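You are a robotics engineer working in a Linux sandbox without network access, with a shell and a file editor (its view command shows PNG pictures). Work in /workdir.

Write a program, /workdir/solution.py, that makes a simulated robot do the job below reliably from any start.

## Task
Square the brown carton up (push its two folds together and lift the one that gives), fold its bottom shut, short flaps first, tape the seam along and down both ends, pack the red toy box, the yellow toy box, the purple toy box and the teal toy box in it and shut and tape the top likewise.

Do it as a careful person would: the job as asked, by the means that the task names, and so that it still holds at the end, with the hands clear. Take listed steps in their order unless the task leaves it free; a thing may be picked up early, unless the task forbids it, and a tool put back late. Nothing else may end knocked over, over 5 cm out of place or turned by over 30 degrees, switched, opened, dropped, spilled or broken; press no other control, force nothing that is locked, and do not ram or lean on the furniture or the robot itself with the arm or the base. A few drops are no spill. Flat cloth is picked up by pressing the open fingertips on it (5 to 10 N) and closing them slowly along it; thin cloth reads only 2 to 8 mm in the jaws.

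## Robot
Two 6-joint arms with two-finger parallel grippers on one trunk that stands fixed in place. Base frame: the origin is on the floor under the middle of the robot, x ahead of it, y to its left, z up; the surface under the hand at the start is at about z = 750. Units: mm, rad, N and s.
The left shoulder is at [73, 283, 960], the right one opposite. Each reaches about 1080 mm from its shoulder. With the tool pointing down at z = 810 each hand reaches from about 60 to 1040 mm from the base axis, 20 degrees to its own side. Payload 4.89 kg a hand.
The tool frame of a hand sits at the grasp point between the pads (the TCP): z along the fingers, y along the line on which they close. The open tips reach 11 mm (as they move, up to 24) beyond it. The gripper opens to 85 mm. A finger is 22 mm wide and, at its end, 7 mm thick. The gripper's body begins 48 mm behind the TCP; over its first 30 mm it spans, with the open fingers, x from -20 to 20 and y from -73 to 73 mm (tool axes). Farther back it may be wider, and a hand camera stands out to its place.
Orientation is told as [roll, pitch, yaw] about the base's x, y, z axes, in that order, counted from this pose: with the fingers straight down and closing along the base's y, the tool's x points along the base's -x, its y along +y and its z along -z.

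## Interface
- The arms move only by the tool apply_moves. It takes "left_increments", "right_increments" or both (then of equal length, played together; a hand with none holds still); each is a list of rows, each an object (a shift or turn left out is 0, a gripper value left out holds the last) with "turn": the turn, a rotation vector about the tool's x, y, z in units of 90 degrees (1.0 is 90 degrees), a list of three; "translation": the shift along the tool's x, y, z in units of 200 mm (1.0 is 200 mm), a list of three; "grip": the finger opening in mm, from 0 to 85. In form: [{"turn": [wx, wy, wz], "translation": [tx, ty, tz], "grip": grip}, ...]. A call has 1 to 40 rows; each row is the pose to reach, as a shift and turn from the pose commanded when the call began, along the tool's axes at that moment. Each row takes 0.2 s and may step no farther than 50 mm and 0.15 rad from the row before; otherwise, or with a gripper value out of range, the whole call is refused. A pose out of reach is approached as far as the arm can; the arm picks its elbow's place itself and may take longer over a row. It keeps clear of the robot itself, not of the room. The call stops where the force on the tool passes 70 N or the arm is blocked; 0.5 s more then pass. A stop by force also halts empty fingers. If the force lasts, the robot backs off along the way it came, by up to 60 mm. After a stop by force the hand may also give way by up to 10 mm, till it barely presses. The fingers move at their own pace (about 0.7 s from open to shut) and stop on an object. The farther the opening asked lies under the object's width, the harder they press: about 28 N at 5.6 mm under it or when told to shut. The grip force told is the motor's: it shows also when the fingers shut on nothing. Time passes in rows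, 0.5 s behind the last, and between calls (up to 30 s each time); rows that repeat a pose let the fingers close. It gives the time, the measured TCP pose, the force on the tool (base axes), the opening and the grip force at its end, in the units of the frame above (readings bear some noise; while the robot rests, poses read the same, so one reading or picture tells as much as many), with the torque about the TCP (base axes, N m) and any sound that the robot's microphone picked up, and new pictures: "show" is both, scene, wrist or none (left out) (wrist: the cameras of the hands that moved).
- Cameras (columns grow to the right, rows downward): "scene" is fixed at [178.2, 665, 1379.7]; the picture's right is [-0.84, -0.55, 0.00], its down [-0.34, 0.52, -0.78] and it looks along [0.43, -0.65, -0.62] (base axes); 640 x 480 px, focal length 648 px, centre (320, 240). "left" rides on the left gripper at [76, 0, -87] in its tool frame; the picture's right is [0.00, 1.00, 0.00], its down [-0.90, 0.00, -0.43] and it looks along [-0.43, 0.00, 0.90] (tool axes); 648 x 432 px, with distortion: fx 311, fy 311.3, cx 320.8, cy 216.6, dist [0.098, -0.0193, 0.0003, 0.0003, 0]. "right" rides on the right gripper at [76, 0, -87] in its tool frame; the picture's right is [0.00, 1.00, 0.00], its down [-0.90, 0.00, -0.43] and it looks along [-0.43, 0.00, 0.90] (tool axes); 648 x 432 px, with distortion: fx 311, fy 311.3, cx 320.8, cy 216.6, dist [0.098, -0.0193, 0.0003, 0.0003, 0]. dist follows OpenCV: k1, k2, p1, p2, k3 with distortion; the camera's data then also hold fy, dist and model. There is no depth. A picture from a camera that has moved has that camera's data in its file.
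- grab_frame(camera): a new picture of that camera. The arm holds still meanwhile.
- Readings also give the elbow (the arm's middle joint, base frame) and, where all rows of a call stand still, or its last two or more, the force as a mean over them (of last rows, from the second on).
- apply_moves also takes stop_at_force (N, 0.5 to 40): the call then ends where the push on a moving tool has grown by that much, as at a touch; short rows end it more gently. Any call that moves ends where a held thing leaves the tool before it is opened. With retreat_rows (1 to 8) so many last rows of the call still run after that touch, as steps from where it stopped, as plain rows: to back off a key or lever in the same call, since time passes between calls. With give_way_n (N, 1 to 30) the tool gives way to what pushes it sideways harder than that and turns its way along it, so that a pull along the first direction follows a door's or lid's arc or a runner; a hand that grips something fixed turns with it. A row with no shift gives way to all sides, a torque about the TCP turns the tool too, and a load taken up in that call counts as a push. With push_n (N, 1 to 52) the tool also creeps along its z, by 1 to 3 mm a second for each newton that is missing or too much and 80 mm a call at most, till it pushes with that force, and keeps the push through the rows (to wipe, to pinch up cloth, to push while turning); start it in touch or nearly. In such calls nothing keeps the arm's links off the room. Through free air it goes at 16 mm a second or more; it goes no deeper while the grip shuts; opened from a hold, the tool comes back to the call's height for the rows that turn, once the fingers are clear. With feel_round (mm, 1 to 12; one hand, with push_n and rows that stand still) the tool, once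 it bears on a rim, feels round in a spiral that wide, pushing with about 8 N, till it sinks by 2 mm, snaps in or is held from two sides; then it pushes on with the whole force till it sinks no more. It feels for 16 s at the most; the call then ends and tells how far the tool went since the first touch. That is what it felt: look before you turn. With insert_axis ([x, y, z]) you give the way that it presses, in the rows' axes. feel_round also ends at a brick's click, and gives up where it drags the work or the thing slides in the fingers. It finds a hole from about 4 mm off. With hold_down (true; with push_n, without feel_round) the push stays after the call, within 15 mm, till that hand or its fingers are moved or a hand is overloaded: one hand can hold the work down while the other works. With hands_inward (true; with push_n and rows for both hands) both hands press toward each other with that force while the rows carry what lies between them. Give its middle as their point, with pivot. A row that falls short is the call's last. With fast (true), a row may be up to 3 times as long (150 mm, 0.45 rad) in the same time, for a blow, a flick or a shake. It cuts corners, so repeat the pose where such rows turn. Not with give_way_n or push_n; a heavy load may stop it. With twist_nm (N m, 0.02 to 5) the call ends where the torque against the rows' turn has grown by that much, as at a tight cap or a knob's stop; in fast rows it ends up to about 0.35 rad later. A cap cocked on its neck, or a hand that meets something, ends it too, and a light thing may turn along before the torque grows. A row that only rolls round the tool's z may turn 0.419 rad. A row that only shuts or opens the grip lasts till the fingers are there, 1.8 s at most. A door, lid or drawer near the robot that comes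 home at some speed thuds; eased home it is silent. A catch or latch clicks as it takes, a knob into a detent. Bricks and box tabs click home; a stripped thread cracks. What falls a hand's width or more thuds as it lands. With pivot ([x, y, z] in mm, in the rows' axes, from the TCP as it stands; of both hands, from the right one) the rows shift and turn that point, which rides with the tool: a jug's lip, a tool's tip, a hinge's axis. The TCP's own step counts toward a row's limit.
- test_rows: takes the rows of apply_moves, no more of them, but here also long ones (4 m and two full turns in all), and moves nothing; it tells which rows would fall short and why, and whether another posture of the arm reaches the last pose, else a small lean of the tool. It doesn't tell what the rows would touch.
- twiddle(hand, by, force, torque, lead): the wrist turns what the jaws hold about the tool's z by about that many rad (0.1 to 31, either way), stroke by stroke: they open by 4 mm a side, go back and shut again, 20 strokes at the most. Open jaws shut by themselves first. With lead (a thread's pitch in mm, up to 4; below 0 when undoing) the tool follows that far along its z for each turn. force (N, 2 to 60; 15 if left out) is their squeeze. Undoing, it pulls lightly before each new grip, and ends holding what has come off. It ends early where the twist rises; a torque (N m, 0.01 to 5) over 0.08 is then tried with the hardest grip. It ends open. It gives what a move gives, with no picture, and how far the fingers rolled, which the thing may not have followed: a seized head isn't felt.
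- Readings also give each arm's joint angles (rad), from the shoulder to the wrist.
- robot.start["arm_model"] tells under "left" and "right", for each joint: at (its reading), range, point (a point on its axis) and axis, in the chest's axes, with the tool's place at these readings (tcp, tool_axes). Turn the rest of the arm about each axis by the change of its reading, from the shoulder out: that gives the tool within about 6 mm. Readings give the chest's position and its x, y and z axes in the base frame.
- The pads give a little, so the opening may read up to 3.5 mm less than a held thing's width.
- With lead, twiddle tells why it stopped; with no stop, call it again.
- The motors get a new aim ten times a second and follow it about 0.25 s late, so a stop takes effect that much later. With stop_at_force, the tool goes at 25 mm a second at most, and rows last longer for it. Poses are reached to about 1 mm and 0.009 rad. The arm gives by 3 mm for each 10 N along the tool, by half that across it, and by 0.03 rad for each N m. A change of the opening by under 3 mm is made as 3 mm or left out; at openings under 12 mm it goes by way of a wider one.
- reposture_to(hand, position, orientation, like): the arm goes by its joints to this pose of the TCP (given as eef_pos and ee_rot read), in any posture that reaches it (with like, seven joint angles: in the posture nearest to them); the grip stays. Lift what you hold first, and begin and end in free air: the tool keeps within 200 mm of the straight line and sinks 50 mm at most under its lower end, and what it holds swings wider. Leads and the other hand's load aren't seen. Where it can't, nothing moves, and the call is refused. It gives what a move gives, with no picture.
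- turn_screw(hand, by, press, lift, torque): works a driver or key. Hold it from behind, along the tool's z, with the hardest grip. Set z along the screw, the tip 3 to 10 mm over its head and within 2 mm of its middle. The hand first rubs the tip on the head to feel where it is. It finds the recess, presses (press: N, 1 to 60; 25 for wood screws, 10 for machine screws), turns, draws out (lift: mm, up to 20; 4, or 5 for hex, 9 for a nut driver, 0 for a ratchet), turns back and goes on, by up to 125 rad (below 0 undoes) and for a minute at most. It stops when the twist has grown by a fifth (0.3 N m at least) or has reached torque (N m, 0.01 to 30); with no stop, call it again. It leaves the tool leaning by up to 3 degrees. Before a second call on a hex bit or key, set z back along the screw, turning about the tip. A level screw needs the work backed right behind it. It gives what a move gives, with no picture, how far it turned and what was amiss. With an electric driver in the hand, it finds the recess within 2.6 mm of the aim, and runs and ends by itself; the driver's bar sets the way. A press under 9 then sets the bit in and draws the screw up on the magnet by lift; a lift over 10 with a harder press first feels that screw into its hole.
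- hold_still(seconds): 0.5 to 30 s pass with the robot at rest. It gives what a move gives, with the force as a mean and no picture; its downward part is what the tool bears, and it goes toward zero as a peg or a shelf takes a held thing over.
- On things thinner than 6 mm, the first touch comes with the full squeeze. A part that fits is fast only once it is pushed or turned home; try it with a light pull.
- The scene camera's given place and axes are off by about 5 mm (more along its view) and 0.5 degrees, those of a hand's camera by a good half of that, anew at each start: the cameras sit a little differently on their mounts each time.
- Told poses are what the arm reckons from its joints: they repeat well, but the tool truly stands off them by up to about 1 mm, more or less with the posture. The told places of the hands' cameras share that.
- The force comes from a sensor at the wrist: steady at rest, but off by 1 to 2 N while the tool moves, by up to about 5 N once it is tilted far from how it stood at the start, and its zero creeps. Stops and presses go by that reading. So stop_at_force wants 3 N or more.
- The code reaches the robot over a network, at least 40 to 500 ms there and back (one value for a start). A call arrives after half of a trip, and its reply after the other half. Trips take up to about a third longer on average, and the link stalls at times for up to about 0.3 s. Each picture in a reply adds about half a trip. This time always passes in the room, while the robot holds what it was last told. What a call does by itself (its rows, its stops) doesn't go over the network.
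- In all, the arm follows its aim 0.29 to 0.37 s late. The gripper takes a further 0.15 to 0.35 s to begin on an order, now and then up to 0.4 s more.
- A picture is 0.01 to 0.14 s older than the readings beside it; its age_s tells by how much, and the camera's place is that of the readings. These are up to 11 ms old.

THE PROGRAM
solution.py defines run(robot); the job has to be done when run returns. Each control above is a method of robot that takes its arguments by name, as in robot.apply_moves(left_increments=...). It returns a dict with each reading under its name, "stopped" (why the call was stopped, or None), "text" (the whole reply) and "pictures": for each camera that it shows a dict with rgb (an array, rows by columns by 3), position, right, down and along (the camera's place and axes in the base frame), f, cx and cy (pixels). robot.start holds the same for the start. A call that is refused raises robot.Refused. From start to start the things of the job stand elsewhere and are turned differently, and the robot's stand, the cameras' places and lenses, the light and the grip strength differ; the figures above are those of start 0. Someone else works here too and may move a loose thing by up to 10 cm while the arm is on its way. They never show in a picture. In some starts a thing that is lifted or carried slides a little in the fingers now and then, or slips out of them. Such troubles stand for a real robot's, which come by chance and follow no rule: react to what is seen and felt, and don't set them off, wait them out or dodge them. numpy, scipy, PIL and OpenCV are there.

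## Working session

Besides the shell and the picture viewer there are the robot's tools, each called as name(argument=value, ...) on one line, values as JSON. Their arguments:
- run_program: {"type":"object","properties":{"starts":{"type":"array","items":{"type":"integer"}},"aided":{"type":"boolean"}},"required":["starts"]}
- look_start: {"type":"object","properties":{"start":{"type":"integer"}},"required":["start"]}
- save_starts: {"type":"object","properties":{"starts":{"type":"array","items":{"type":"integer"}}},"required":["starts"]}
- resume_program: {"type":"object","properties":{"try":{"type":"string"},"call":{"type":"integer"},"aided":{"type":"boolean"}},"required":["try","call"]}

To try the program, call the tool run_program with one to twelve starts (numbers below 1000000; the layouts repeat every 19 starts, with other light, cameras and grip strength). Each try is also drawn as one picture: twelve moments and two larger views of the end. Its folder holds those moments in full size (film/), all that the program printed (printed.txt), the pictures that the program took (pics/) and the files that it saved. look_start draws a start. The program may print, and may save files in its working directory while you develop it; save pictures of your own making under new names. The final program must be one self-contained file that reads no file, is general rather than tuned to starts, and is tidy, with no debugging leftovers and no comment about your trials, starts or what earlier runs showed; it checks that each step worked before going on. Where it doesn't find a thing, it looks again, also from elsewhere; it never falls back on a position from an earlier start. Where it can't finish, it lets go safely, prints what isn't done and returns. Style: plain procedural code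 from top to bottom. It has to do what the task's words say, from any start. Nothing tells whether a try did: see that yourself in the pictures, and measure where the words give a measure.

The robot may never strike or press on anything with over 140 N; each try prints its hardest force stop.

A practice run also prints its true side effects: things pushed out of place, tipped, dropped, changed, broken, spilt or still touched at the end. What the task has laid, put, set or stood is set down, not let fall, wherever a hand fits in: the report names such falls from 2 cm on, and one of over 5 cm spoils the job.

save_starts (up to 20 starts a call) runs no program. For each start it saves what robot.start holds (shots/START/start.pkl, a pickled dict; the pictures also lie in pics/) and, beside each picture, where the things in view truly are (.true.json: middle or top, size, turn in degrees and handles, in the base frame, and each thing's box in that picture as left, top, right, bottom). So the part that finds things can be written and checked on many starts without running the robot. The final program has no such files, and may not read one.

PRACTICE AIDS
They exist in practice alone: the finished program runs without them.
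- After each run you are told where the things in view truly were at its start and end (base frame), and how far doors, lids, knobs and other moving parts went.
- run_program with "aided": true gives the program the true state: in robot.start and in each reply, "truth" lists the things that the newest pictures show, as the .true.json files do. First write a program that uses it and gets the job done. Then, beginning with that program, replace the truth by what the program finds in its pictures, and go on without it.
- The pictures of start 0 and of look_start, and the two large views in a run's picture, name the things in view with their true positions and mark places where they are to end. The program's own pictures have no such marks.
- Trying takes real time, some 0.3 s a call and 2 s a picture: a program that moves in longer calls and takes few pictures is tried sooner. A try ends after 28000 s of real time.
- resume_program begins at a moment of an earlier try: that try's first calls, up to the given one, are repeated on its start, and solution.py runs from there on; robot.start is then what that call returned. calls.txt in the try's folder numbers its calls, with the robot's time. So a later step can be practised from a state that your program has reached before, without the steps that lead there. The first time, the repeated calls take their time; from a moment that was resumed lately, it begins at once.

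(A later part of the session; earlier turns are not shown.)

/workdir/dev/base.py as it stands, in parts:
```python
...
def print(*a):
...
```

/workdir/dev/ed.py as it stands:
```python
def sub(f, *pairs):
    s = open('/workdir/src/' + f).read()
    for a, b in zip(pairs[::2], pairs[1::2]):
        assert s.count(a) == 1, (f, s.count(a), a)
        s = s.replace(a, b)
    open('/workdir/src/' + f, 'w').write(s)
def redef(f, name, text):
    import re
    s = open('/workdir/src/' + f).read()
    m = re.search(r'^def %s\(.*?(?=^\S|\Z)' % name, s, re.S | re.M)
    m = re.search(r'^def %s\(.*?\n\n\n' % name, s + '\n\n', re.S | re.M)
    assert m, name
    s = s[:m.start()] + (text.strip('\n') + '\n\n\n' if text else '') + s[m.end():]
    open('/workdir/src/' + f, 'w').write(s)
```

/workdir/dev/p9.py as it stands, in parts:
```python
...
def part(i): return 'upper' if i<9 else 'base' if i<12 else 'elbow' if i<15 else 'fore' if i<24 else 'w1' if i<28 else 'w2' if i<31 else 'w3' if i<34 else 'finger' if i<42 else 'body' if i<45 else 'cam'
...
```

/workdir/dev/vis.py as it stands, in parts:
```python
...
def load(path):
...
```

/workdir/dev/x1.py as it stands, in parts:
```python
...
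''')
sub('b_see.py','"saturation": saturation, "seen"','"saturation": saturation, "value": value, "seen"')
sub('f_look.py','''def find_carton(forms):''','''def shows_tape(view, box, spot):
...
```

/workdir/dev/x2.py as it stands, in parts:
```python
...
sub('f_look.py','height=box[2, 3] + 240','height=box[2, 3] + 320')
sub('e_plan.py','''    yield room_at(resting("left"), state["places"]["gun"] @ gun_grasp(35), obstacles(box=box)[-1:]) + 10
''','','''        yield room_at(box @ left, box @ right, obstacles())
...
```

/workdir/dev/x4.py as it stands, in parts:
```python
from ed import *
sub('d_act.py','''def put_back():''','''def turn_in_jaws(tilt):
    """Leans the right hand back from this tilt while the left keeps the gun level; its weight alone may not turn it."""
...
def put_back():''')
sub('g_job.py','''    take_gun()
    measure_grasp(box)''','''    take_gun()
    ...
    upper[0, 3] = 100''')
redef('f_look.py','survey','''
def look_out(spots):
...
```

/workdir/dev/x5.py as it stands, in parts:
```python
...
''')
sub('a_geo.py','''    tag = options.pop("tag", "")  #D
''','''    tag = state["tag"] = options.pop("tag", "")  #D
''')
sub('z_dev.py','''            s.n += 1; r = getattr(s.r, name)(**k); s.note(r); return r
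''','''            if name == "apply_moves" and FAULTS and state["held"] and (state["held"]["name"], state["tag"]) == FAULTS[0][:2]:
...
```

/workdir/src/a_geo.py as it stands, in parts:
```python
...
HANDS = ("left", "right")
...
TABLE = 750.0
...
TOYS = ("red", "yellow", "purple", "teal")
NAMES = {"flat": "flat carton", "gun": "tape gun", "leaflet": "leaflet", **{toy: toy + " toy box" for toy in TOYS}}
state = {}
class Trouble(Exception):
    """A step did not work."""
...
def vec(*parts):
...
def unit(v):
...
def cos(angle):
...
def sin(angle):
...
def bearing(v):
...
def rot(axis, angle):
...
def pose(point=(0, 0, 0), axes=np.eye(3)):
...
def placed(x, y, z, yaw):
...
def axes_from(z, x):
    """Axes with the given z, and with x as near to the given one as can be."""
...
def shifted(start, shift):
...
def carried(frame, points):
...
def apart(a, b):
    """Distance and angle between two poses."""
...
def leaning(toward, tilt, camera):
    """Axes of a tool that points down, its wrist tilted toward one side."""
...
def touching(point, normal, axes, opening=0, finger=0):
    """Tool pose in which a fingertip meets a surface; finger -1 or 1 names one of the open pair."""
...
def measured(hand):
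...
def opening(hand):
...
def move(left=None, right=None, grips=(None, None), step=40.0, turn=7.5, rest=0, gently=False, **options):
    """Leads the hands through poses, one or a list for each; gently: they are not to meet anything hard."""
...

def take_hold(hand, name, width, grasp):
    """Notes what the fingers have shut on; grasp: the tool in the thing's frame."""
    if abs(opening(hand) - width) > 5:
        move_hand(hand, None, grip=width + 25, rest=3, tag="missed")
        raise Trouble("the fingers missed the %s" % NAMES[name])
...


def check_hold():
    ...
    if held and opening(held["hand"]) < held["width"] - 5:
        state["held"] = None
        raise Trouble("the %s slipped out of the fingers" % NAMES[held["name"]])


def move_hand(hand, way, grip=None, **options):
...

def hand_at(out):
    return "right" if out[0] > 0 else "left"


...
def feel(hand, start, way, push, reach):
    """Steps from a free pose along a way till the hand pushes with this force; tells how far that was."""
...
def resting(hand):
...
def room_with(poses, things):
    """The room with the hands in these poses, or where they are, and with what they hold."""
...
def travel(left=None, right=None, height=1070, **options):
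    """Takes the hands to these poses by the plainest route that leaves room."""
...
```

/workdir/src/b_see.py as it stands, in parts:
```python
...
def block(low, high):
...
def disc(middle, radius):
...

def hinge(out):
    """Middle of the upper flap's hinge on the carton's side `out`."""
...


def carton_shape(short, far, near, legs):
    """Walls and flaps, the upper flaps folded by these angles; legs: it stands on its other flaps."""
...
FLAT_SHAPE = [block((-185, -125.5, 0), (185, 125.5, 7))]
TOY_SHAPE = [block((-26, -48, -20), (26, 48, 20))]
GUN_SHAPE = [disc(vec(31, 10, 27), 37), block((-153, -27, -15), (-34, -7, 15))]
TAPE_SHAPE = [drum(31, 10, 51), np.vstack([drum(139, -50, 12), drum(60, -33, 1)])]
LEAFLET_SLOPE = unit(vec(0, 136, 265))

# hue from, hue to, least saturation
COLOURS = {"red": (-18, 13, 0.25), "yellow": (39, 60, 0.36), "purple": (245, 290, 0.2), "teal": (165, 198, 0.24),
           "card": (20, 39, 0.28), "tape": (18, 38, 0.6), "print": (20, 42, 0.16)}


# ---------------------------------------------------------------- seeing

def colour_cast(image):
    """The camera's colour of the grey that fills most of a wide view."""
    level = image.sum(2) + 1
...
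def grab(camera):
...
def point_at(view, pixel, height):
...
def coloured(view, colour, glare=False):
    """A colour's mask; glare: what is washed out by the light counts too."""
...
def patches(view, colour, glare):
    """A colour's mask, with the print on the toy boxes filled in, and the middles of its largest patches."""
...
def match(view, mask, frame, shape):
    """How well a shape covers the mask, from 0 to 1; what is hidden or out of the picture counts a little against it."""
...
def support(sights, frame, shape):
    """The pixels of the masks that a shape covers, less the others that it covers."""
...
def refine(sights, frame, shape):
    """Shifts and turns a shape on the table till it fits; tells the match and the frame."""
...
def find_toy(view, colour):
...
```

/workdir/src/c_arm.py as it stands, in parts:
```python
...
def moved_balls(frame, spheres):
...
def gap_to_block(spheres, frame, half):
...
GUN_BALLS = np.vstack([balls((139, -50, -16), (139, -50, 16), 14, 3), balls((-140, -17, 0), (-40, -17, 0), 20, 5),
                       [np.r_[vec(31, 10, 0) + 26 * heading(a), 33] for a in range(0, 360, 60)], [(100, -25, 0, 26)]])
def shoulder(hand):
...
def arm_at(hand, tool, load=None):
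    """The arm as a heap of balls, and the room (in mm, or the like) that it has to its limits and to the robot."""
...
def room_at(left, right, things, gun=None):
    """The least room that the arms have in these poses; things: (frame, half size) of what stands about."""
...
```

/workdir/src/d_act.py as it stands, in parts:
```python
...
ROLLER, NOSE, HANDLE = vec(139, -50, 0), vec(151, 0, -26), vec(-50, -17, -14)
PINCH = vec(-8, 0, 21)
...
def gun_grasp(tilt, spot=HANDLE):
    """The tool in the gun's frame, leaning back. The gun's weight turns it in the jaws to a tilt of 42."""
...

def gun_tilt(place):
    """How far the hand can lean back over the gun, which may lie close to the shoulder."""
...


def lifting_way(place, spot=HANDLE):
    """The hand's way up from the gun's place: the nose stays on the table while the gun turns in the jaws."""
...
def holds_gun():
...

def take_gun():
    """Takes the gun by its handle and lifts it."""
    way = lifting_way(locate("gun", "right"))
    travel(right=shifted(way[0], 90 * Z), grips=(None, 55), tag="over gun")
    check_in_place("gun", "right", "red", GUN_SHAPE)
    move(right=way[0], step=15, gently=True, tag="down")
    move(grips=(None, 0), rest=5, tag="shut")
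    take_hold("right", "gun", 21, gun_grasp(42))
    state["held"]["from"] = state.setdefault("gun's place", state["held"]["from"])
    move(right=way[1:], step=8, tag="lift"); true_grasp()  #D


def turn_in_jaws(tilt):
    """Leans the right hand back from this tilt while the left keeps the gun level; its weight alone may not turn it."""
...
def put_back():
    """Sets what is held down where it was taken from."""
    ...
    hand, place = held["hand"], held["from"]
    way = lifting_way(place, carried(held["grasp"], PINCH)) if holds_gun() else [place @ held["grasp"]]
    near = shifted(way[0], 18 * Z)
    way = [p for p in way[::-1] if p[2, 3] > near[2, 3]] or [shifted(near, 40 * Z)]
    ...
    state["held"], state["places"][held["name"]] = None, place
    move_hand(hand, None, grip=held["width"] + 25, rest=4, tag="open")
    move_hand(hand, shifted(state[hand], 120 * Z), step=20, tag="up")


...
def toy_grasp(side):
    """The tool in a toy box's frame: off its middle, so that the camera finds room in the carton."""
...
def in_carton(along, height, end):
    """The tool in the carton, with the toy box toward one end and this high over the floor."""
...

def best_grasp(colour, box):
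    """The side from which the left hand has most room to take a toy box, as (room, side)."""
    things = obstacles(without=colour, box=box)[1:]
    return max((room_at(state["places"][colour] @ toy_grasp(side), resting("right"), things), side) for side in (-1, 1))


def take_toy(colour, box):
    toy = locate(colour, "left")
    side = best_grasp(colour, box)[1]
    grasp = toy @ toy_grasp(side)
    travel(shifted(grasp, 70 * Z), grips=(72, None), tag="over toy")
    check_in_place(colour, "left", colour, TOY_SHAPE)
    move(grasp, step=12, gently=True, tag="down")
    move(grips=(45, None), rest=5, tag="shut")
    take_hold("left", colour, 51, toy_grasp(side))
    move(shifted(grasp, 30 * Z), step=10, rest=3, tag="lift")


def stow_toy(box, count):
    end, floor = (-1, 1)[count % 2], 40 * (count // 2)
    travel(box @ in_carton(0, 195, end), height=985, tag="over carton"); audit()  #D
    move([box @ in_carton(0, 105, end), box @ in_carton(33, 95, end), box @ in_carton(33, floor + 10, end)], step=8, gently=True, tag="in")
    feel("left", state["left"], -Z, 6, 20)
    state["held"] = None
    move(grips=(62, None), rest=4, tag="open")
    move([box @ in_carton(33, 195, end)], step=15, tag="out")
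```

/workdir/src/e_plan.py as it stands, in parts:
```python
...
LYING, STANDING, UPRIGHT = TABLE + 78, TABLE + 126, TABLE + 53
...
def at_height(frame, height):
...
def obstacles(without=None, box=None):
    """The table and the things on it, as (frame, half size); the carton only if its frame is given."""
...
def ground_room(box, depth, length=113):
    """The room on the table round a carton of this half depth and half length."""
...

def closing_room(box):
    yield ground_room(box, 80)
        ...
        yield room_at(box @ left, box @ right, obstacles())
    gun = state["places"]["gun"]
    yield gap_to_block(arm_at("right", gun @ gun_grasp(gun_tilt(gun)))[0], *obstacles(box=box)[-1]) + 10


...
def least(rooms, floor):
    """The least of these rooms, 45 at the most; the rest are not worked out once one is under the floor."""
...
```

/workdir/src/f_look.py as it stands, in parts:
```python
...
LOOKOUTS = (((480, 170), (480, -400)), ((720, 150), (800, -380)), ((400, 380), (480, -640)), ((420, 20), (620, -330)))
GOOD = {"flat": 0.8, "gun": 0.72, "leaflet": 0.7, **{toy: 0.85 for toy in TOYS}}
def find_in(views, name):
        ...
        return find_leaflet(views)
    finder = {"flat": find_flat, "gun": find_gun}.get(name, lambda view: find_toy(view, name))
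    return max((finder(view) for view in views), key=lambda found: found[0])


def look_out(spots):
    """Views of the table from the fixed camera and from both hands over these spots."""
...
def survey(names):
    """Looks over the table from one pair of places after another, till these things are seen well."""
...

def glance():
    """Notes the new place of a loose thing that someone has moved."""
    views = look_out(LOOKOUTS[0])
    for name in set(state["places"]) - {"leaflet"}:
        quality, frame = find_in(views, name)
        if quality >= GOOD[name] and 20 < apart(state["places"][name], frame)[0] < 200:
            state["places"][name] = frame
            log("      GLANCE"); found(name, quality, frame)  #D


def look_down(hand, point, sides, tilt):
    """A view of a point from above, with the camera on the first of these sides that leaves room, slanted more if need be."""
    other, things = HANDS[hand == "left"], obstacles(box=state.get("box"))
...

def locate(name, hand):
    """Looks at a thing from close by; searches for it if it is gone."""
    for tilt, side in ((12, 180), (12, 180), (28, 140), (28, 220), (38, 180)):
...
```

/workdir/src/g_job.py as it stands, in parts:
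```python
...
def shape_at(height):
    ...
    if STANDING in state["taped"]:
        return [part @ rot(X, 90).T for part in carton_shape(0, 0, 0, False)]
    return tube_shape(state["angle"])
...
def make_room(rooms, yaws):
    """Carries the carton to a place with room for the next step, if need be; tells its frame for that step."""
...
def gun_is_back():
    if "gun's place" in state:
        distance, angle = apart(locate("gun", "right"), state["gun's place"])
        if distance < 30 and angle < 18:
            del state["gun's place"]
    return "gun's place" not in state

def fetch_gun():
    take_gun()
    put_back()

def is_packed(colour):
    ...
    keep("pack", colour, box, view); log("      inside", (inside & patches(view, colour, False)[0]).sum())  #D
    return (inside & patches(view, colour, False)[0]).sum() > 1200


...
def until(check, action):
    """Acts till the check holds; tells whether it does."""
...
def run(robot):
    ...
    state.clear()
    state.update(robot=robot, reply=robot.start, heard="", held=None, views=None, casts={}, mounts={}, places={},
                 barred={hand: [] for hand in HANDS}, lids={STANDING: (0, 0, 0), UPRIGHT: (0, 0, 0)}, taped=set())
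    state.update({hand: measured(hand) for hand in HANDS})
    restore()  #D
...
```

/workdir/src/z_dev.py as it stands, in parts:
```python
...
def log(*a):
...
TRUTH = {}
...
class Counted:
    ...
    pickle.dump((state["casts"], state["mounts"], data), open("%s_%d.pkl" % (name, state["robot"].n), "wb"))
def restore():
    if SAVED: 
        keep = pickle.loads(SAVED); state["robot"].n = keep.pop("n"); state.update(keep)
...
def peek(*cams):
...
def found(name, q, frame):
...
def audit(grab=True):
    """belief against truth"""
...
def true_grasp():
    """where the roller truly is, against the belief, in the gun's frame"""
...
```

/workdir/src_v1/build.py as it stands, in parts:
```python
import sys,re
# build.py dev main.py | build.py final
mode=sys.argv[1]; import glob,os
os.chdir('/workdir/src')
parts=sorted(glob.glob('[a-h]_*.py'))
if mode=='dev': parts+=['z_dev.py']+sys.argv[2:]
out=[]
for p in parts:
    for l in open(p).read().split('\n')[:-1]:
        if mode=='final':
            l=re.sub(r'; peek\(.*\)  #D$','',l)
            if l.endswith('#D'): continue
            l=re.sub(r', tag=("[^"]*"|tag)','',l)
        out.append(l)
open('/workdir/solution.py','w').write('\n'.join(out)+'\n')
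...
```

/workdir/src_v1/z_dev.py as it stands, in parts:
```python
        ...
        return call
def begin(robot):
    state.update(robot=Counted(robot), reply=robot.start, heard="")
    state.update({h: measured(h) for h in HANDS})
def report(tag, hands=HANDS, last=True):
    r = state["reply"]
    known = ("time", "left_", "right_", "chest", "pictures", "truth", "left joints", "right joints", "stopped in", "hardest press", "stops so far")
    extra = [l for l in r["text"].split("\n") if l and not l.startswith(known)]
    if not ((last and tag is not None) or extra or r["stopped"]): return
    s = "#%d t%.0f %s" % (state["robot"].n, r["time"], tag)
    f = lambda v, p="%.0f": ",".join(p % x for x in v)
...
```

View /workdir/view/a.png

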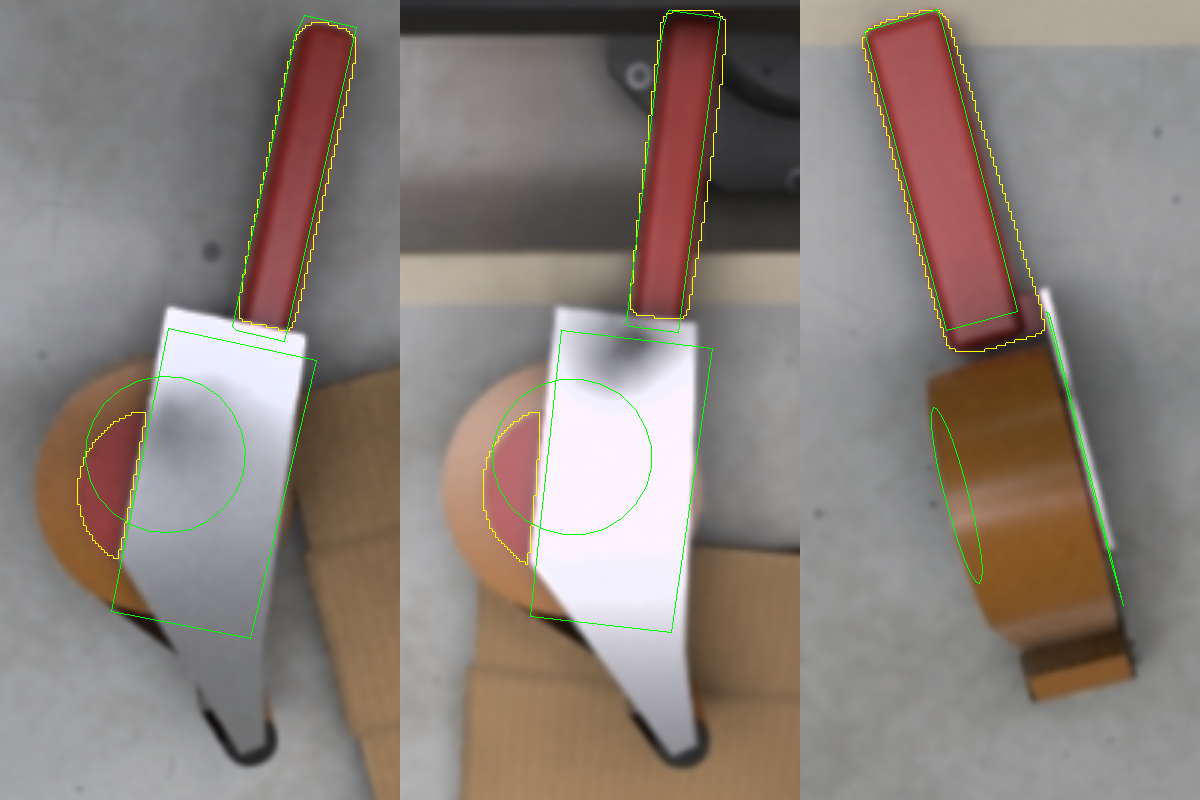

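```bash
cd /workdir; cp -r src src_v2; cat > dev/x6.py <<'E'
from ed import *
sub('a_geo.py',
'''        state["held"] = None
        raise Trouble("the %s slipped''','''        state["held"], state["fallen"][held["name"]] = None, state[held["hand"]]
        raise Trouble("the %s slipped''',
'''def take_hold(hand, name, width, grasp):
    """Notes what the fingers have shut on; grasp: the tool in the thing's frame."""
''','''def take_hold(name, width, grasp):
    """Notes what the fingers have shut on; grasp: the tool in the thing's frame."""
    hand = hand_for(name)
''',
'''def hand_at(out):''','''def hand_for(name):
    return "right" if name == "gun" else "left"


def hand_at(out):''')
sub('b_see.py',
'''TOY_SHAPE = [block((-26, -48, -20), (26, 48, 20))]
GUN_SHAPE = [disc(vec(31, 10, 27), 37), block((-153, -27, -15), (-34, -7, 15))]
''','''GUN_SHAPE = [disc(vec(31, 10, 27), 37), block((-153, -27, -15), (-34, -7, 15))]
''',
'''LEAFLET_SLOPE = unit(vec(0, 136, 265))
''','''LEAFLET_SLOPE = unit(vec(0, 136, 265))

# The ways in which a thing can rest, by the height of its middle; the usual one comes first.
FACE_DOWN, ON_EDGE = TABLE + 27, TABLE + 47
TOY_FORMS = {TABLE + 20: [block((-26, -48, -20), (26, 48, 20))],
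             TABLE + 26: [block((-20, -48, -26), (20, 48, 26))],
             ON_EDGE: [block((-26, -20, -47), (26, 20, 49))]}
GUN_FORMS = {TABLE + 29: GUN_SHAPE,
             FACE_DOWN: turned([disc(vec(31, 10, -24), 37)[1:12], GUN_SHAPE[1]], rot(Y, -4) @ rot(X, 180)),
             ON_EDGE: turned([block((-153, -27, -17), (-28, -7, 16))], rot(Y, -7) @ rot(X, 90))}
''',
'''def hinge(out):''','''def turned(shape, axes):
    return [part @ axes.T for part in shape]


def hinge(out):''')
redef('b_see.py','find','''
def find(view, colour, shape, height, yaws, anchors=(np.zeros(3),)):
    """The best place of a shape in a view, as (match, frame); anchors: the middles of its patches of colour."""
    best = (0.0, None)
    for glare in (False, True):
        mask, middles = patches(view, colour, glare)
        for middle in middles:
            guesses = [placed(*(point_at(view, middle, height + anchor[2]) - rot(Z, yaw) @ anchor)[:2], height, yaw)
                       for anchor in anchors for yaw in yaws]
            quality, frame = refine([(view, mask)], max(guesses, key=lambda guess: support([(view, mask)], guess, shape)), shape)
            if quality > best[0] and 100 < frame[0, 3] < 1200 and abs(frame[1, 3]) < 1000:
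                best = (quality, frame)
        if best[0] > 0.94:
            break
    return best
''')
redef('b_see.py','find_flat','')
redef('b_see.py','find_toy','')
redef('b_see.py','find_gun','''
def looks(name):
    """A loose thing's colour and its forms."""
    return ("red", GUN_FORMS) if name == "gun" else (name, TOY_FORMS)


def find_loose(view, name):
    """Finds the gun or a toy box, which may rest on any side once it has fallen."""
    colour, forms = looks(name)
    results = []
    for height in list(forms)[:3 if name in state["fallen"] else 1]:
        shape = forms[height]
        yaws = range(0, 360, 8) if name == "gun" else range(0, 180, 15)
        quality, frame = find(view, colour, shape, height, yaws, [part.mean(0) for part in shape])
        covered = support([(view, patches(view, colour, False)[0])], frame, shape) if quality > 0.7 else 0
        results.append((covered, quality, frame))
    _, quality, frame = max(results, key=lambda result: result[:2])
    if name == "gun" and quality and frame[2, 3] == ON_EDGE:
        ends = [frame, frame @ placed(-181, 0, 0, 180)]
        frame = max(ends, key=lambda end: support([(view, coloured(view, "tape"))], end, turned(TAPE_SHAPE, rot(X, 90))))
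    return quality, frame
''')
sub('f_look.py','''    finder = {"flat": find_flat, "gun": find_gun}.get(name, lambda view: find_toy(view, name))
    return max((finder(view) for view in views), key=lambda found: found[0])
''','''    if name == "flat":
        results = [find(view, "card", FLAT_SHAPE, TABLE, range(-165, -10, 15)) for view in views]
    else:
        results = [find_loose(view, name) for view in views]
    return max(results, key=lambda result: result[0])
''')
redef('f_look.py','glance','''
def glance():
    """Finds the loose things that are lost, and notes the new place of one that someone has moved."""
    for name in sorted(state["loose"] - set(state["places"])):
        locate(name)
    views = look_out(LOOKOUTS[0])
    for name in state["loose"]:
        quality, frame = find_in(views, name)
        if quality >= GOOD[name] and 20 < apart(at_height(state["places"][name], frame[2, 3]), frame)[0] < 200:
            state["places"][name] = frame
            log("      GLANCE"); found(name, quality, frame)  #D
''')
redef('f_look.py','locate','''
def locate(name):
    """Looks at a thing from close by; searches for it if it is gone."""
    last = state["places"].pop(name, state["fallen"].get(name))
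    for tilt, side in ((12, 180), (12, 180), (28, 140), (28, 220), (38, 180), (20, 90), (20, 270)):
        if last is None:
            survey([name])
            last = state["places"].pop(name)
        view = look_down(hand_for(name), at_height(last, TABLE + 25)[:3, 3], (side, side - 40, side + 40), tilt)
        quality, frame = find_in([view], name)
        found(name, quality, frame)  #D
        if quality >= GOOD[name] and apart(last, frame)[0] < 30:
            state["places"][name] = frame
            return frame
        last = frame if quality >= GOOD[name] else None
    raise Trouble("the %s is not seen clearly" % NAMES[name])
''')
sub('f_look.py','        locate(name, hand)\n    raise','        locate(name)\n    raise')
redef('f_look.py','check_in_place','''
def check_in_place(name):
    """Looks once more at a thing from just over it."""
    hand, (colour, forms), expected = hand_for(name), looks(name), state["places"][name]
    move_hand(hand, state[hand], rest=3, tag=None)
    view = grab(hand)
    results = [refine([(view, patches(view, colour, glare)[0])], expected, forms[expected[2, 3]]) for glare in (False, True)]
    quality, frame = max(results, key=lambda result: result[0])
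    found(name, quality, frame)  #D
    if quality < 0.45 or apart(frame, expected)[0] > 9 or apart(frame, expected)[1] > 6:
        raise Trouble("the %s has been moved" % NAMES[name])
''')
redef('d_act.py','gun_tilt','''
def hand_room(name, tool):
    """The room for a hand at a thing on the table, among the other things."""
    poses = {hand: tool if hand == hand_for(name) else resting(hand) for hand in HANDS}
    return room_at(**poses, things=obstacles(without=name)[1:])


def gun_tilt(place):
    """How far the hand can lean back over the gun, which may lie close to the shoulder."""
    return max(range(35, -15, -7), key=lambda tilt: min(0, hand_room("gun", place @ gun_grasp(tilt))))
''')
redef('d_act.py','take_gun','''
def take_gun():
    """Takes the gun by its handle and lifts it; tells the hand's tilt. The jaws turn the gun a little where the wrist cannot."""
    seen = find_lying("gun")
    places = [seen @ pose(HANDLE, rot(Z, angle)) @ pose(-HANDLE) for angle in (0, 10, -10, 20, -20)]
    place = max(places, key=lambda option: min(0, hand_room("gun", lifting_way(option)[0])))
    way = lifting_way(place)
    grip_handle(way[0], gun_grasp(42))
    state["held"]["from"] = state.setdefault("gun's place", seen)
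    move(right=way[1:], step=8, tag="lift"); true_grasp()  #D
    return gun_tilt(place)
''')
sub('d_act.py','''def take_gun():''','''def grip_handle(tool, grasp):
    travel(right=shifted(tool, 90 * Z), grips=(None, 55), tag="over gun")
    check_in_place("gun")
    move(right=tool, step=15, gently=True, tag="down")
    move(grips=(None, 0), rest=5, tag="shut")
    take_hold("gun", 21, grasp)


def take_gun():''',
'''    way = lifting_way(place, carried(held["grasp"], PINCH)) if holds_gun() else [place @ held["grasp"]]
''','''    way = held.get("way") or (lifting_way(place, carried(held["grasp"], PINCH)) if holds_gun() else [place @ held["grasp"]])
''',
'''    move_hand(hand, None, grip=held["width"] + 25, rest=4, tag="open")
    move_hand(hand, shifted(state[hand], 120 * Z), step=20, tag="up")
''','''    move_hand(hand, None, grip=held["width"] + 25, rest=4, tag="open")
    move_hand(hand, shifted(state[hand], 120 * Z), step=20, tag="up")
''')
redef('d_act.py','best_grasp','''
def best_grasp(colour, box):
    """The side from which the left hand has most room to take a toy box, as (room, side)."""
    things = obstacles(without=colour, box=box)[1:]
    return max((room_at(state["places"][colour] @ toy_grasp(side), resting("right"), things), side) for side in (-1, 1))
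''')
redef('d_act.py','take_toy','''
def take_toy(colour, box):
    """Takes a toy box, which is narrower if it lies on its side, and lifts it."""
    toy = find_lying(colour)
    side = best_grasp(colour, box)[1]
    grasp = toy @ toy_grasp(side)
    travel(shifted(grasp, 70 * Z), grips=(72, None), tag="over toy")
    check_in_place(colour)
    move(grasp, step=12, gently=True, tag="down")
    move(grips=(45, None), rest=5, tag="shut")
    if opening("left") < 48:
        move(grips=(32, None), rest=5, tag="shut")
    take_hold(colour, 51 if opening("left") > 45 else 39, toy_grasp(side))
    move(shifted(grasp, 30 * Z), step=10, tag="lift")
''')
redef('d_act.py','stow_toy','''
def stow_toy(box, count):
    """Brings a toy box in from the side, keeping to its half of the carton, and sets it on what lies there."""
    end = (-1, 1)[count % 2]
    floor = 52 if set(TOYS) & set(state["fallen"]) else 40 * (count // 2)
    over = box @ in_carton(28, 195, end)
    sides = sorted((shifted(over, side * 135 * box[:3, 1]) for side in (-1, 1)), key=lambda side: apart(state["left"], side)[0])
    travel(max(sides, key=lambda side: min(20, room_with({"left": side}, obstacles()))), height=985, tag="to carton")
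    move(over, step=25, tag="over carton"); audit()  #D
    move([box @ in_carton(28, 140, end), box @ in_carton(33, 110, end), box @ in_carton(33, floor + 12, end)], step=8, gently=True, tag="in")
    feel("left", state["left"], -Z, 6, floor + 22)
    width, state["held"] = state["held"]["width"], None
    move(grips=(width + 11, None), rest=4, tag="open")
    move([box @ in_carton(33, 195, end)], step=15, tag="out")


# ---------------------------------------------------------------- righting what has fallen

def tip_over(name):
    """Tips a thing that stands on its edge onto a broad side."""
    hand, place = hand_for(name), at_height(state["places"][name], TABLE) @ pose(31 * X * (name == "gun"))
    ways = [[place @ touching(vec(0, side * y, z), Z, leaning(X, 0, camera)) for y, z in ((55, 150), (55, 75), (-30, 75), (-30, 150))]
            for side in (-1, 1) for camera in (-X, X)]
    things = obstacles(without=name, box=state["box"])
    way = max(ways, key=lambda option: min([15] + [room_with({hand: p}, things) for p in option]))
    travel(**{hand: way[0]}, grips=(0, 0), tag="to tip")
    move_hand(hand, way[1:], step=10, gently=True, tag="tip")


def handle_end(point, tilt, camera):
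    """The tool whose pads pinch the gun's handle at a point near its end, where the gun can swing between the jaws."""
    axes = leaning(-X, tilt, camera)
    return pose(point - 10 * axes[:, 2], axes)


def laying_way(place, camera):
    """The hand's way, from the last pose to the first, that swings the hanging gun over and drags it down onto its back."""
    points = [vec(190 - 310 * cos(angle), -17, 285 * sin(angle)) for angle in np.linspace(0, 90, 10)]
    return [place @ handle_end(point, 35, camera) for point in points] + [place @ handle_end(points[-1], -35, camera)]


def turn_gun_over():
    """Lifts the gun by the end of its handle and lays it down the other way up, near its place."""
    def room(option):
        place, camera = option
        yield gap_to_block(moved_balls(place, GUN_BALLS), *things[-1])
        yield from (room_at(resting("left"), p, things) for p in [lying @ handle_end(spot, 0, camera)] + laying_way(place, -camera)[::2])
        yield from (gap_to_block(moved_balls(place, GUN_BALLS), *thing) for thing in things)

    lying, spot, things = state["places"]["gun"], vec(-120, 17, -8), obstacles(without="gun", box=state["box"])[1:]
    places = [state["gun's place"] @ placed(0, y, 0, yaw) for y in (0, 60, -60) for yaw in (0, 180, 30, -30, 150, 210, 60, -60, 120, 240)]
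    place, camera = max(itertools.product(places, (-X, X)), key=lambda option: min(20, least(room(option), -30)))
    tool = lying @ handle_end(spot, 0, camera)
    grip_handle(tool, pose((-130, -17, 0), axes_from(X, Z * -camera[0])))
    state["held"].update({"from": place, "way": laying_way(place, -camera)})
    move(right=shifted(tool, 320 * Z), step=15, tag="hang")
    put_back()


def find_lying(name):
    """Finds a thing and, if it has fallen so that it cannot be used, sets it right."""
    for _ in range(4):
        place = locate(name)
        if place[2, 3] == ON_EDGE:
            tip_over(name)
        elif place[2, 3] == FACE_DOWN:
            turn_gun_over()
        else:
            return place
    raise Trouble("the %s could not be set right" % NAMES[name])
''')
sub('e_plan.py','''    gun = state["places"]["gun"]
    yield gap_to_block(arm_at("right", gun @ gun_grasp(gun_tilt(gun)))[0], *obstacles(box=box)[-1]) + 10
''','''    yield from gun_room(box)
''','''def closing_room(box):''','''def gun_room(box):
    """The room to take the gun up and to put it back in its place."""
    yield ground_room(box, 80)
    for gun in (state["places"]["gun"], state.get("gun's place")):
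        if gun is not None:
            arm = arm_at("right", gun @ gun_grasp(gun_tilt(gun)), moved_balls(gun, GUN_BALLS))[0]
            yield gap_to_block(arm, *obstacles(box=box)[-1]) + 10


def closing_room(box):''')
sub('g_job.py','''        return [part @ rot(X, 90).T for part in carton_shape(0, 0, 0, False)]''','''        return turned(carton_shape(0, 0, 0, False), rot(X, 90))''',
'''    take_gun()
    if gun_tilt(state["held"]["from"]) < 35:
        turn_in_jaws(gun_tilt(state["held"]["from"]))
''','''    tilt = take_gun()
    if tilt < 35:
        turn_in_jaws(tilt)
''',
'''        distance, angle = apart(locate("gun", "right"), state["gun's place"])
        if distance < 30 and angle < 18:
''','''        place = locate("gun")
        distance, angle = apart(place, state["gun's place"])
        if distance < 30 and angle < 18 and place[2, 3] == state["gun's place"][2, 3]:
''',
'''def fetch_gun():
''','''def fetch_gun():
    make_room(gun_room, (-90, -110, -130, -70))
''',
'''    return (inside & patches(view, colour, False)[0]).sum() > 1200
''','''    if (inside & patches(view, colour, False)[0]).sum() > 1200:
        state["loose"].discard(colour)
    return colour not in state["loose"]
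''',
'''mounts={}, places={},
''','''mounts={}, places={},
                 loose={"gun", *TOYS}, fallen={},
''')
sub('z_dev.py','''def restore():
''','''def begin(robot):
    robot = Counted(robot)
    state.clear()
    state.update(robot=robot, reply=robot.start, heard="", held=None, views=None, casts={}, mounts={}, places={}, loose={"gun", *TOYS}, fallen={},
                 barred={hand: [] for hand in HANDS}, lids={STANDING: (0, 0, 0), UPRIGHT: (0, 0, 0)}, taped=set())
    state.update({hand: measured(hand) for hand in HANDS})
    restore()
def restore():
''')
E
cd dev; python3 x6.py; cat > q8.py <<'E'
from pic import *
import pickle,time
state['fallen']={'gun':1}
for s in (0,1,2,3,5,6,7,8):
    casts,mounts,(views,t)=pickle.load(open(glob.glob('/workdir/runs/066_start%d/gun_*.pkl'%s)[0],'rb'))
    t0=time.time(); r=[find_loose(v,'gun') for v in views]
    print(s,t['centre'],t['yaw'],t['tilt'],'|',' | '.join('%.2f %s %.0f'%(q,f[:3,3].round(),bearing(f[:3,0])) if q>0.6 else '%.2f'%q for q,f in r),'%.1fs'%(time.time()-t0))
E
python3 q8.py
```

```text
0 [624.0, -619.0, 779.0] 98.0 0 | 0.70 [377. -24. 797.] -100 | 0.64 [419. -35. 797.] -83 | 0.78 [ 623. -614.  779.] 98 | 0.84 [ 622. -613.  779.] 99 2.7s
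1 [442.0, -538.0, 779.0] 5.0 0 | 0.81 [ 466. -564.  779.] 6 | 0.63 [540. 195. 797.] -17 | 0.92 [ 445. -538.  779.] 5 | 0.91 [ 446. -539.  779.] 5 2.7s
2 [450.0, -795.0, 779.0] 23.0 0 | 0.66 [441.  26. 797.] 43 | 0.67 [468. -84. 797.] -24 | 0.70 [464.  10. 797.] 28 | 0.93 [ 452. -792.  779.] 23 2.4s
3 [833.0, -360.0, 788.0] 18.0 2 | 0.93 [ 837. -363.  779.] 17 | 0.68 [ 894. -426.  797.] -11 | 0.88 [ 844. -358.  779.] 18 | 0.60 3.1s
5 [394.0, -452.0, 777.0] -12.0 176 | 0.66 [ 385. -450.  777.] -13 | 0.64 [258.  91. 797.] 160 | 0.81 [ 396. -452.  777.] -12 | 0.82 [ 396. -452.  777.] -12 2.5s
6 [313.0, -232.0, 777.0] -7.0 174 | 0.86 [ 154. -176.  797.] 158 | 0.63 [277. -57. 797.] -118 | 0.70 [396.  91. 797.] 49 | 0.81 [ 312. -232.  777.] -8 3.2s
7 [413.0, -561.0, 796.0] 15.0 90 | 0.57 | 0.63 [552. 188. 797.] 73 | 0.94 [ 414. -561.  797.] 15 | 0.88 [ 414. -557.  797.] 17 2.3s
8 [390.0, -538.0, 779.0] 19.0 0 | 0.63 [549. 148. 797.] 93 | 0.64 [599. -41. 797.] -64 | 0.93 [ 396. -535.  779.] 20 | 0.92 [ 394. -537.  779.] 20 2.5s
```

```bash
cd /workdir; cat > dev/x7.py <<'E'
from ed import *
redef('b_see.py','find_loose','''
def find_loose(view, name):
    """Finds the gun or a toy box, which may rest on any side once it has fallen."""
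    colour, forms = looks(name)
    results = [(0, 0.0, None)]
    for height in list(forms)[:3 if name in state["fallen"] else 1]:
        shape = forms[height]
        yaws = range(0, 360, 8) if name == "gun" else range(0, 180, 15)
        quality, frame = find(view, colour, shape, height, yaws, [part.mean(0) for part in shape])
        if quality and (name, height) == ("gun", ON_EDGE):
            frame = toward_roll(view, frame)
        if frame is not None:
            results.append((support([(view, patches(view, colour, False)[0])], frame, shape) * (quality > 0.7), quality, frame))
    return max(results, key=lambda result: result[:2])[1:]
''')
sub('b_see.py','''def find_loose(view, name):''','''def toward_roll(view, handle):
    """The frame of the gun on its edge, given that of its handle; None if there is no roll of tape at either end."""
    ends = [handle, handle @ placed(-181, 0, 0, 180)]
    matches = [match(view, coloured(view, "tape"), end, turned(TAPE_SHAPE[:1], rot(X, 90))) for end in ends]
    return ends[np.argmax(matches)] if max(matches) > 0.3 else None


def find_loose(view, name):''')
E
cd dev; python3 x7.py; python3 q8.py; cd ../src; cat > t4.py <<'E'
def run(robot):
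    begin(robot)
    state["fallen"]["gun"] = state["right"]
    def fetch():
        glance(); take_gun(); put_back()
    log("RESULT", until(gun_is_back, fetch)); peek("scene", "right"); log(TRUTH["red tape gun"], state["places"]["gun"][:3, 3])
E
ls ../runs/066_start{5,6,7}/state*; python3 build.py dev t4.py ../runs/066_start5/state_*.pkl
```

```text
0 [624.0, -619.0, 779.0] 98.0 0 | 0.86 [ 604. -597.  779.] 97 | 0.46 | 0.78 [ 623. -614.  779.] 98 | 0.84 [ 622. -613.  779.] 99 2.6s
1 [442.0, -538.0, 779.0] 5.0 0 | 0.81 [ 466. -564.  779.] 6 | 0.49 | 0.92 [ 445. -538.  779.] 5 | 0.91 [ 446. -539.  779.] 5 2.6s
2 [450.0, -795.0, 779.0] 23.0 0 | 0.55 | 0.56 | 0.67 [ 451. -790.  779.] 22 | 0.93 [ 452. -792.  779.] 23 2.3s
3 [833.0, -360.0, 788.0] 18.0 2 | 0.93 [ 837. -363.  779.] 17 | 0.64 [ 783. -378.  779.] 131 | 0.88 [ 844. -358.  779.] 18 | 0.60 3.1s
5 [394.0, -452.0, 777.0] -12.0 176 | 0.66 [ 385. -450.  777.] -13 | 0.47 | 0.81 [ 396. -452.  777.] -12 | 0.82 [ 396. -452.  777.] -12 2.5s
6 [313.0, -232.0, 777.0] -7.0 174 | 0.79 [ 321. -237.  777.] -8 | 0.49 | 0.53 | 0.81 [ 312. -232.  777.] -8 3.2s
7 [413.0, -561.0, 796.0] 15.0 90 | 0.57 | 0.57 | 0.94 [ 414. -561.  797.] 15 | 0.88 [ 414. -557.  797.] 17 2.4s
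8 [390.0, -538.0, 779.0] 19.0 0 | 0.59 | 0.55 | 0.93 [ 396. -535.  779.] 20 | 0.92 [ 394. -537.  779.] 20 2.6s
../runs/066_start5/state_33.pkl
../runs/066_start6/state_26.pkl
../runs/066_start7/state_26.pkl
ok 1761
```

resume_program(try="066_start5", call=33, aided=true)

```text
start 5: the program ran to its end; ended at 296 s after 130 calls; force stops 0; side effects: none; picture: runs/067_start5/film.png
truly, at the start (base frame, mm): brown carton middle [444.0, -149.0, 752.0], turned -71.0 degrees; red toy box middle [330.0, 66.0, 770.0], turned -94.0 degrees; brown carton inside top [401.0, -163.0, 828.0], turned -71.0 degrees; yellow toy box middle [444.0, 250.0, 770.0], turned 33.0 degrees; purple toy box middle [617.0, 23.0, 770.0], turned -65.0 degrees; teal toy box middle [486.0, 86.0, 770.0], turned 90.0 degrees; brown carton back top flap middle [576.0, -263.0, 761.0], turned to 0.0 degrees (shut 90.0, open 0.0); leaflet middle [738.0, -251.0, 883.0], turned -89.0 degrees; brown carton front top flap middle [528.0, -121.0, 752.0], turned to 0.0 degrees (shut 90.0, open 0.0); brown carton left top flap middle [513.0, -89.0, 758.0], turned to 0.0 degrees (shut 90.0, open 0.0); brown carton back wall middle [491.0, -291.0, 761.0], turned to 178.0 degrees (shut 90.0, open 0.0); brown carton left wall middle [432.0, -116.0, 758.0], turned to 2.0 degrees (shut 90.0, open 0.0); brown carton back bottom flap middle [407.0, -320.0, 761.0], turned to 0.0 degrees (shut 90.0, open 0.0); brown carton front bottom flap middle [359.0, -177.0, 752.0], turned to 0.0 degrees (shut 90.0, open 0.0); brown carton left bottom flap middle [352.0, -143.0, 758.0], turned to 0.0 degrees (shut 90.0, open 0.0)
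truly, at the end (base frame, mm): brown carton inside top [405.0, -152.0, 828.0], turned -74.0 degrees; yellow toy box middle [444.0, 250.0, 770.0], turned 33.0 degrees; purple toy box middle [617.0, 23.0, 770.0], turned -65.0 degrees; teal toy box middle [486.0, 86.0, 770.0], turned 90.0 degrees; red tape gun middle [394.0, -452.0, 777.0], turned -12.0 degrees; brown carton back bottom flap middle [403.0, -308.0, 761.0], turned to 0.1 degrees (shut 90.0, open 0.0); brown carton back wall middle [488.0, -284.0, 761.0], turned to 178.0 degrees (shut 90.0, open 0.0); brown carton back top flap middle [574.0, -260.0, 761.0], turned to 0.0 degrees (shut 90.0, open 0.0); brown carton front bottom flap middle [362.0, -164.0, 752.0], turned to 0.0 degrees (shut 90.0, open 0.0); brown carton left bottom flap middle [356.0, -129.0, 758.0], turned to 0.0 degrees (shut 90.0, open 0.0)
truly, parts that move: brown carton back top flap turns from 90 (shut) to 0 (open) degrees: 0 at the start, 0 to 0 on the way, 0 at the end; brown carton front top flap turns from 90 (shut) to 0 (open) degrees: 0 at the start, 0 to 0 on the way, 0 at the end; brown carton left top flap turns from 90 (shut) to 0 (open) degrees: 0 at the start, 0 to 0 on the way, 0 at the end; brown carton back wall turns from 90 (shut) to 0 (open) degrees: 178 at the start, 178 to 178 on the way, 178 at the end; brown carton left wall turns from 90 (shut) to 0 (open) degrees: 2 at the start, 2 to 2 on the way, 2 at the end; brown carton back bottom flap turns from 90 (shut) to 0 (open) degrees: 0 at the start, 0 to 0.1 on the way, 0.1 at the end; brown carton front bottom flap turns from 90 (shut) to 0 (open) degrees: 0 at the start, 0 to 0 on the way, 0 at the end; brown carton left bottom flap turns from 90 (shut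) to 0 (open) degrees: 0 at the start, 0 to 0 on the way, 0 at the end
Trouble: the right arm does not reach its way
Trouble: the right arm does not reach its way
Trouble: the right arm does not reach its way
Trouble: the right arm does not reach its way
Trouble: the right arm does not reach its way
Trouble: the right arm does not reach its way
```

```bash
cd /workdir; d=$(ls -d runs/*/ | tail -1); cut -c1-170 $d/log.txt | head -70
```

```text
#34 t88 look down | L 320,581,1120 F-0,-0,-0 w85 | R 383,-496,1069 F0,0,1 w85
      found gun 0.85 397,-452,-12 err 2.6,-0.2,-0.0 tilt 176
#36 t91 look down | L 320,581,1120 F-0,-1,-0 w85 | R 377,-452,1069 F-0,-0,1 w85
      found gun 0.82 396,-452,-12 err 1.8,-0.1,-0.2 tilt 176
#38 t96 lookout | L 392,170,1155 F0,1,-1 w85 | R 393,-401,1155 F-1,0,0 w85
#42 t103 look down | L 320,580,1120 F-0,-1,-1 w85 | R 376,-452,1070 F-0,-0,1 w85
      found gun 0.82 396,-452,-12 err 2.2,-0.1,-0.1 tilt 176
      route 1 room -19 of -21 over gun
#44 t108 over gun | R 282,-410,869 F1,0,1 w55
      found gun 0.78 399,-451,-12 err 4.8,1.2,0.4 tilt 176
#47 t111 down | R 282,-410,856 F-0,0,1 w55 TXT right hand out of reach, approached as far as the arm can: row 2 (row 2: the arm would meet the robot's body; short by 16.0
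TROUBLE the right arm does not reach its way
      peek #50 bW=178 lW=2 rW=2
#51 t114  | R 282,-410,900 F-0,-1,0 w55
#52 t116  | L 320,580,1166 F-0,-0,-1 w85
      route 1 room 1 of -13 None
#53 t119  | L 320,580,1120 F-0,-0,-0 w85 | R 320,-581,1120 F0,0,-0 w55
#54 t122 look down | L 320,581,1120 F0,-0,-1 w85 | R 376,-452,1070 F-0,-0,0 w85
      found gun 0.82 396,-452,-12 err 1.8,-0.1,-0.2 tilt 176
#56 t127 lookout | L 392,170,1156 F-1,0,-1 w85 | R 393,-401,1154 F-0,0,1 w85
#60 t134 look down | L 320,580,1120 F0,-1,-1 w85 | R 376,-453,1069 F-0,0,1 w85
      found gun 0.83 396,-452,-12 err 2.0,0.1,-0.0 tilt 176
      route 1 room -20 of -22 over gun
#62 t139 over gun | R 282,-410,869 F-0,0,1 w55
      found gun 0.80 398,-454,-13 err 3.8,-2.2,-0.9 tilt 176
#65 t142 down | R 282,-410,859 F0,0,1 w55 TXT right hand out of reach, approached as far as the arm can: row 1 (row 1: the arm would meet the robot's body; short by 5.0 m
#66 t143 down | R 282,-410,859 F-0,0,1 w55 TXT right hand out of reach, approached as far as the arm can: row 1 (row 1: the arm would meet the robot's body; short by 10.0
#67 t144 down | R 282,-410,859 F0,0,1 w55 TXT right hand out of reach, approached as far as the arm can: row 1 (row 1: the arm would meet the robot's body; short by 10.0 
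#68 t145 down | R 282,-410,859 F0,0,1 w55 TXT right hand out of reach, approached as far as the arm can: row 1 (row 1: the arm would meet the robot's body; short by 10.0 
#69 t146 down | R 282,-410,859 F0,0,1 w55 TXT right hand out of reach, approached as far as the arm can: row 1 (row 1: the arm would meet the robot's body; short by 10.0 
TROUBLE the right arm does not reach its way
      peek #72 bW=178 lW=2 rW=2
#73 t149  | R 282,-410,904 F-0,-0,0 w55
#74 t151  | L 320,580,1166 F-0,0,-1 w85
      route 1 room 1 of -12 None
#75 t155  | L 320,580,1120 F1,-0,-0 w85 | R 320,-581,1119 F-0,0,1 w55
#76 t157 look down | L 320,580,1120 F0,-1,-0 w85 | R 376,-453,1069 F-0,-0,2 w85
      found gun 0.82 396,-452,-12 err 2.1,-0.1,-0.2 tilt 176
#78 t162 lookout | L 392,170,1155 F0,-0,-1 w85 | R 392,-401,1154 F0,-0,1 w85
#82 t169 look down | L 320,580,1120 F0,-0,-0 w85 | R 377,-452,1069 F0,0,1 w85
      found gun 0.83 396,-452,-12 err 1.9,0.1,-0.0 tilt 176
      route 1 room -30 of -32 over gun
#84 t174 over gun | R 282,-410,869 F0,0,1 w55
      found gun 0.79 398,-451,-11 err 4.3,1.2,0.5 tilt 176
#87 t177 down | R 282,-410,863 F0,-0,1 w55 TXT right hand out of reach, approached as far as the arm can: row 1 (row 1: the arm would meet the robot's body; short by 9.0 
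#88 t179 down | R 282,-410,863 F0,-0,1 w55 TXT right hand out of reach, approached as far as the arm can: row 1 (row 1: the arm would meet the robot's body; short by 12.0
#89 t180 down | R 282,-410,863 F0,-0,1 w55 TXT right hand out of reach, approached as far as the arm can: row 1 (row 1: the arm would meet the robot's body; short by 12.0
#90 t181 down | R 282,-410,863 F0,-0,1 w55 TXT right hand out of reach, approached as far as the arm can: row 1 (row 1: the arm would meet the robot's body; short by 12.0
#91 t182 down | R 282,-410,863 F0,-0,1 w55 TXT right hand out of reach, approached as far as the arm can: row 1 (row 1: the arm would meet the robot's body; short by 12.0
TROUBLE the right arm does not reach its way
      peek #94 bW=178 lW=2 rW=2
#95 t184  | R 282,-410,908 F0,0,0 w55
#96 t186  | L 320,580,1165 F0,-0,-1 w85
      route 1 room 1 of -11 None
#97 t190  | L 320,580,1120 F0,0,-0 w85 | R 320,-580,1120 F-0,1,0 w55
#98 t192 look down | L 320,580,1120 F1,0,-1 w85 | R 376,-452,1070 F0,0,1 w85
      found gun 0.82 396,-452,-12 err 1.8,0.3,-0.0 tilt 176
#100 t197 lookout | L 392,170,1155 F0,0,-1 w85 | R 391,-399,1156 F-0,0,0 w85
#104 t204 look down | L 320,580,1121 F0,-1,-0 w85 | R 376,-451,1070 F0,0,2 w85
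      found gun 0.82 396,-452,-12 err 1.6,0.2,-0.1 tilt 176
      route 1 room -32 of -34 over gun
#106 t209 over gun | R 282,-410,870 F0,1,2 w55
      found gun 0.78 398,-452,-12 err 3.9,0.1,-0.0 tilt 176
#109 t212 down | R 282,-410,866 F-0,0,1 w55 TXT right hand out of reach, approached as far as the arm can: row 1 (row 1: the arm would meet the robot's body; short by 11.
#110 t213 down | R 282,-410,866 F-0,0,1 w55 TXT right hand out of reach, approached as far as the arm can: row 1 (row 1: the arm would meet the robot's body; short by 13.
#111 t214 down | R 282,-410,866 F-0,0,1 w55 TXT right hand out of reach, approached as far as the arm can: row 1 (row 1: the arm would meet the robot's body; short by 13.
#112 t215 down | R 282,-410,866 F-0,0,1 w55 TXT right hand out of reach, approached as far as the arm can: row 1 (row 1: the arm would meet the robot's body; short by 13.
#113 t216 down | R 282,-410,866 F0,0,1 w55 TXT right hand out of reach, approached as far as the arm can: row 1 (row 1: the arm would meet the robot's body; short by 13.0
TROUBLE the right arm does not reach its way
      peek #116 bW=178 lW=2 rW=2
```

```bash
cd /workdir; cat > dev/x8.py <<'E'
from ed import *
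redef('d_act.py','turn_gun_over','''
def turn_gun_over():
    """Lifts the gun by the end of its handle and lays it down the other way up, near its place."""
    def room(tools):
        return least((room_at(resting("left"), tool, things) for tool in tools), -30)

    things, options = obstacles(without="gun", box=state["box"])[1:], []
    places = [state["gun's place"] @ placed(0, y, 0, yaw) for y in (0, 60, -60) for yaw in (0, 180, 30, -30, 150, 210, 60, -60, 120, 240)]
    for camera in (-X, X):
        tools = [state["places"]["gun"] @ handle_end(vec(-120, 17, -8), tilt, camera) for tilt in (0, -20, 20, -35, 35)]
        tool = max(tools, key=lambda option: min(20, room([option, shifted(option, 320 * Z)])))
        for place in places:
            ground = min(gap_to_block(moved_balls(place, GUN_BALLS), *thing) for thing in things)
            options.append((min(20, ground, room([tool] + laying_way(place, -camera)[::2])), tool, place, camera))
    _, tool, place, camera = max(options, key=lambda option: option[0])
    log("      flip %.0f" % _, place[:3, 3], bearing(place[:3, 0]), camera, tool[:3, 2])  #D
    grip_handle(tool, pose((-130, -17, 0), axes_from(X, Z * -camera[0])))
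    state["held"].update({"from": place, "way": laying_way(place, -camera)})
    move(right=shifted(tool, 320 * Z), step=15, tag="hang")
    put_back()
''')
E
cd dev; python3 x8.py; cd ../src; python3 build.py dev t4.py ../runs/066_start5/state_*.pkl
```

```text
ok 1764
```

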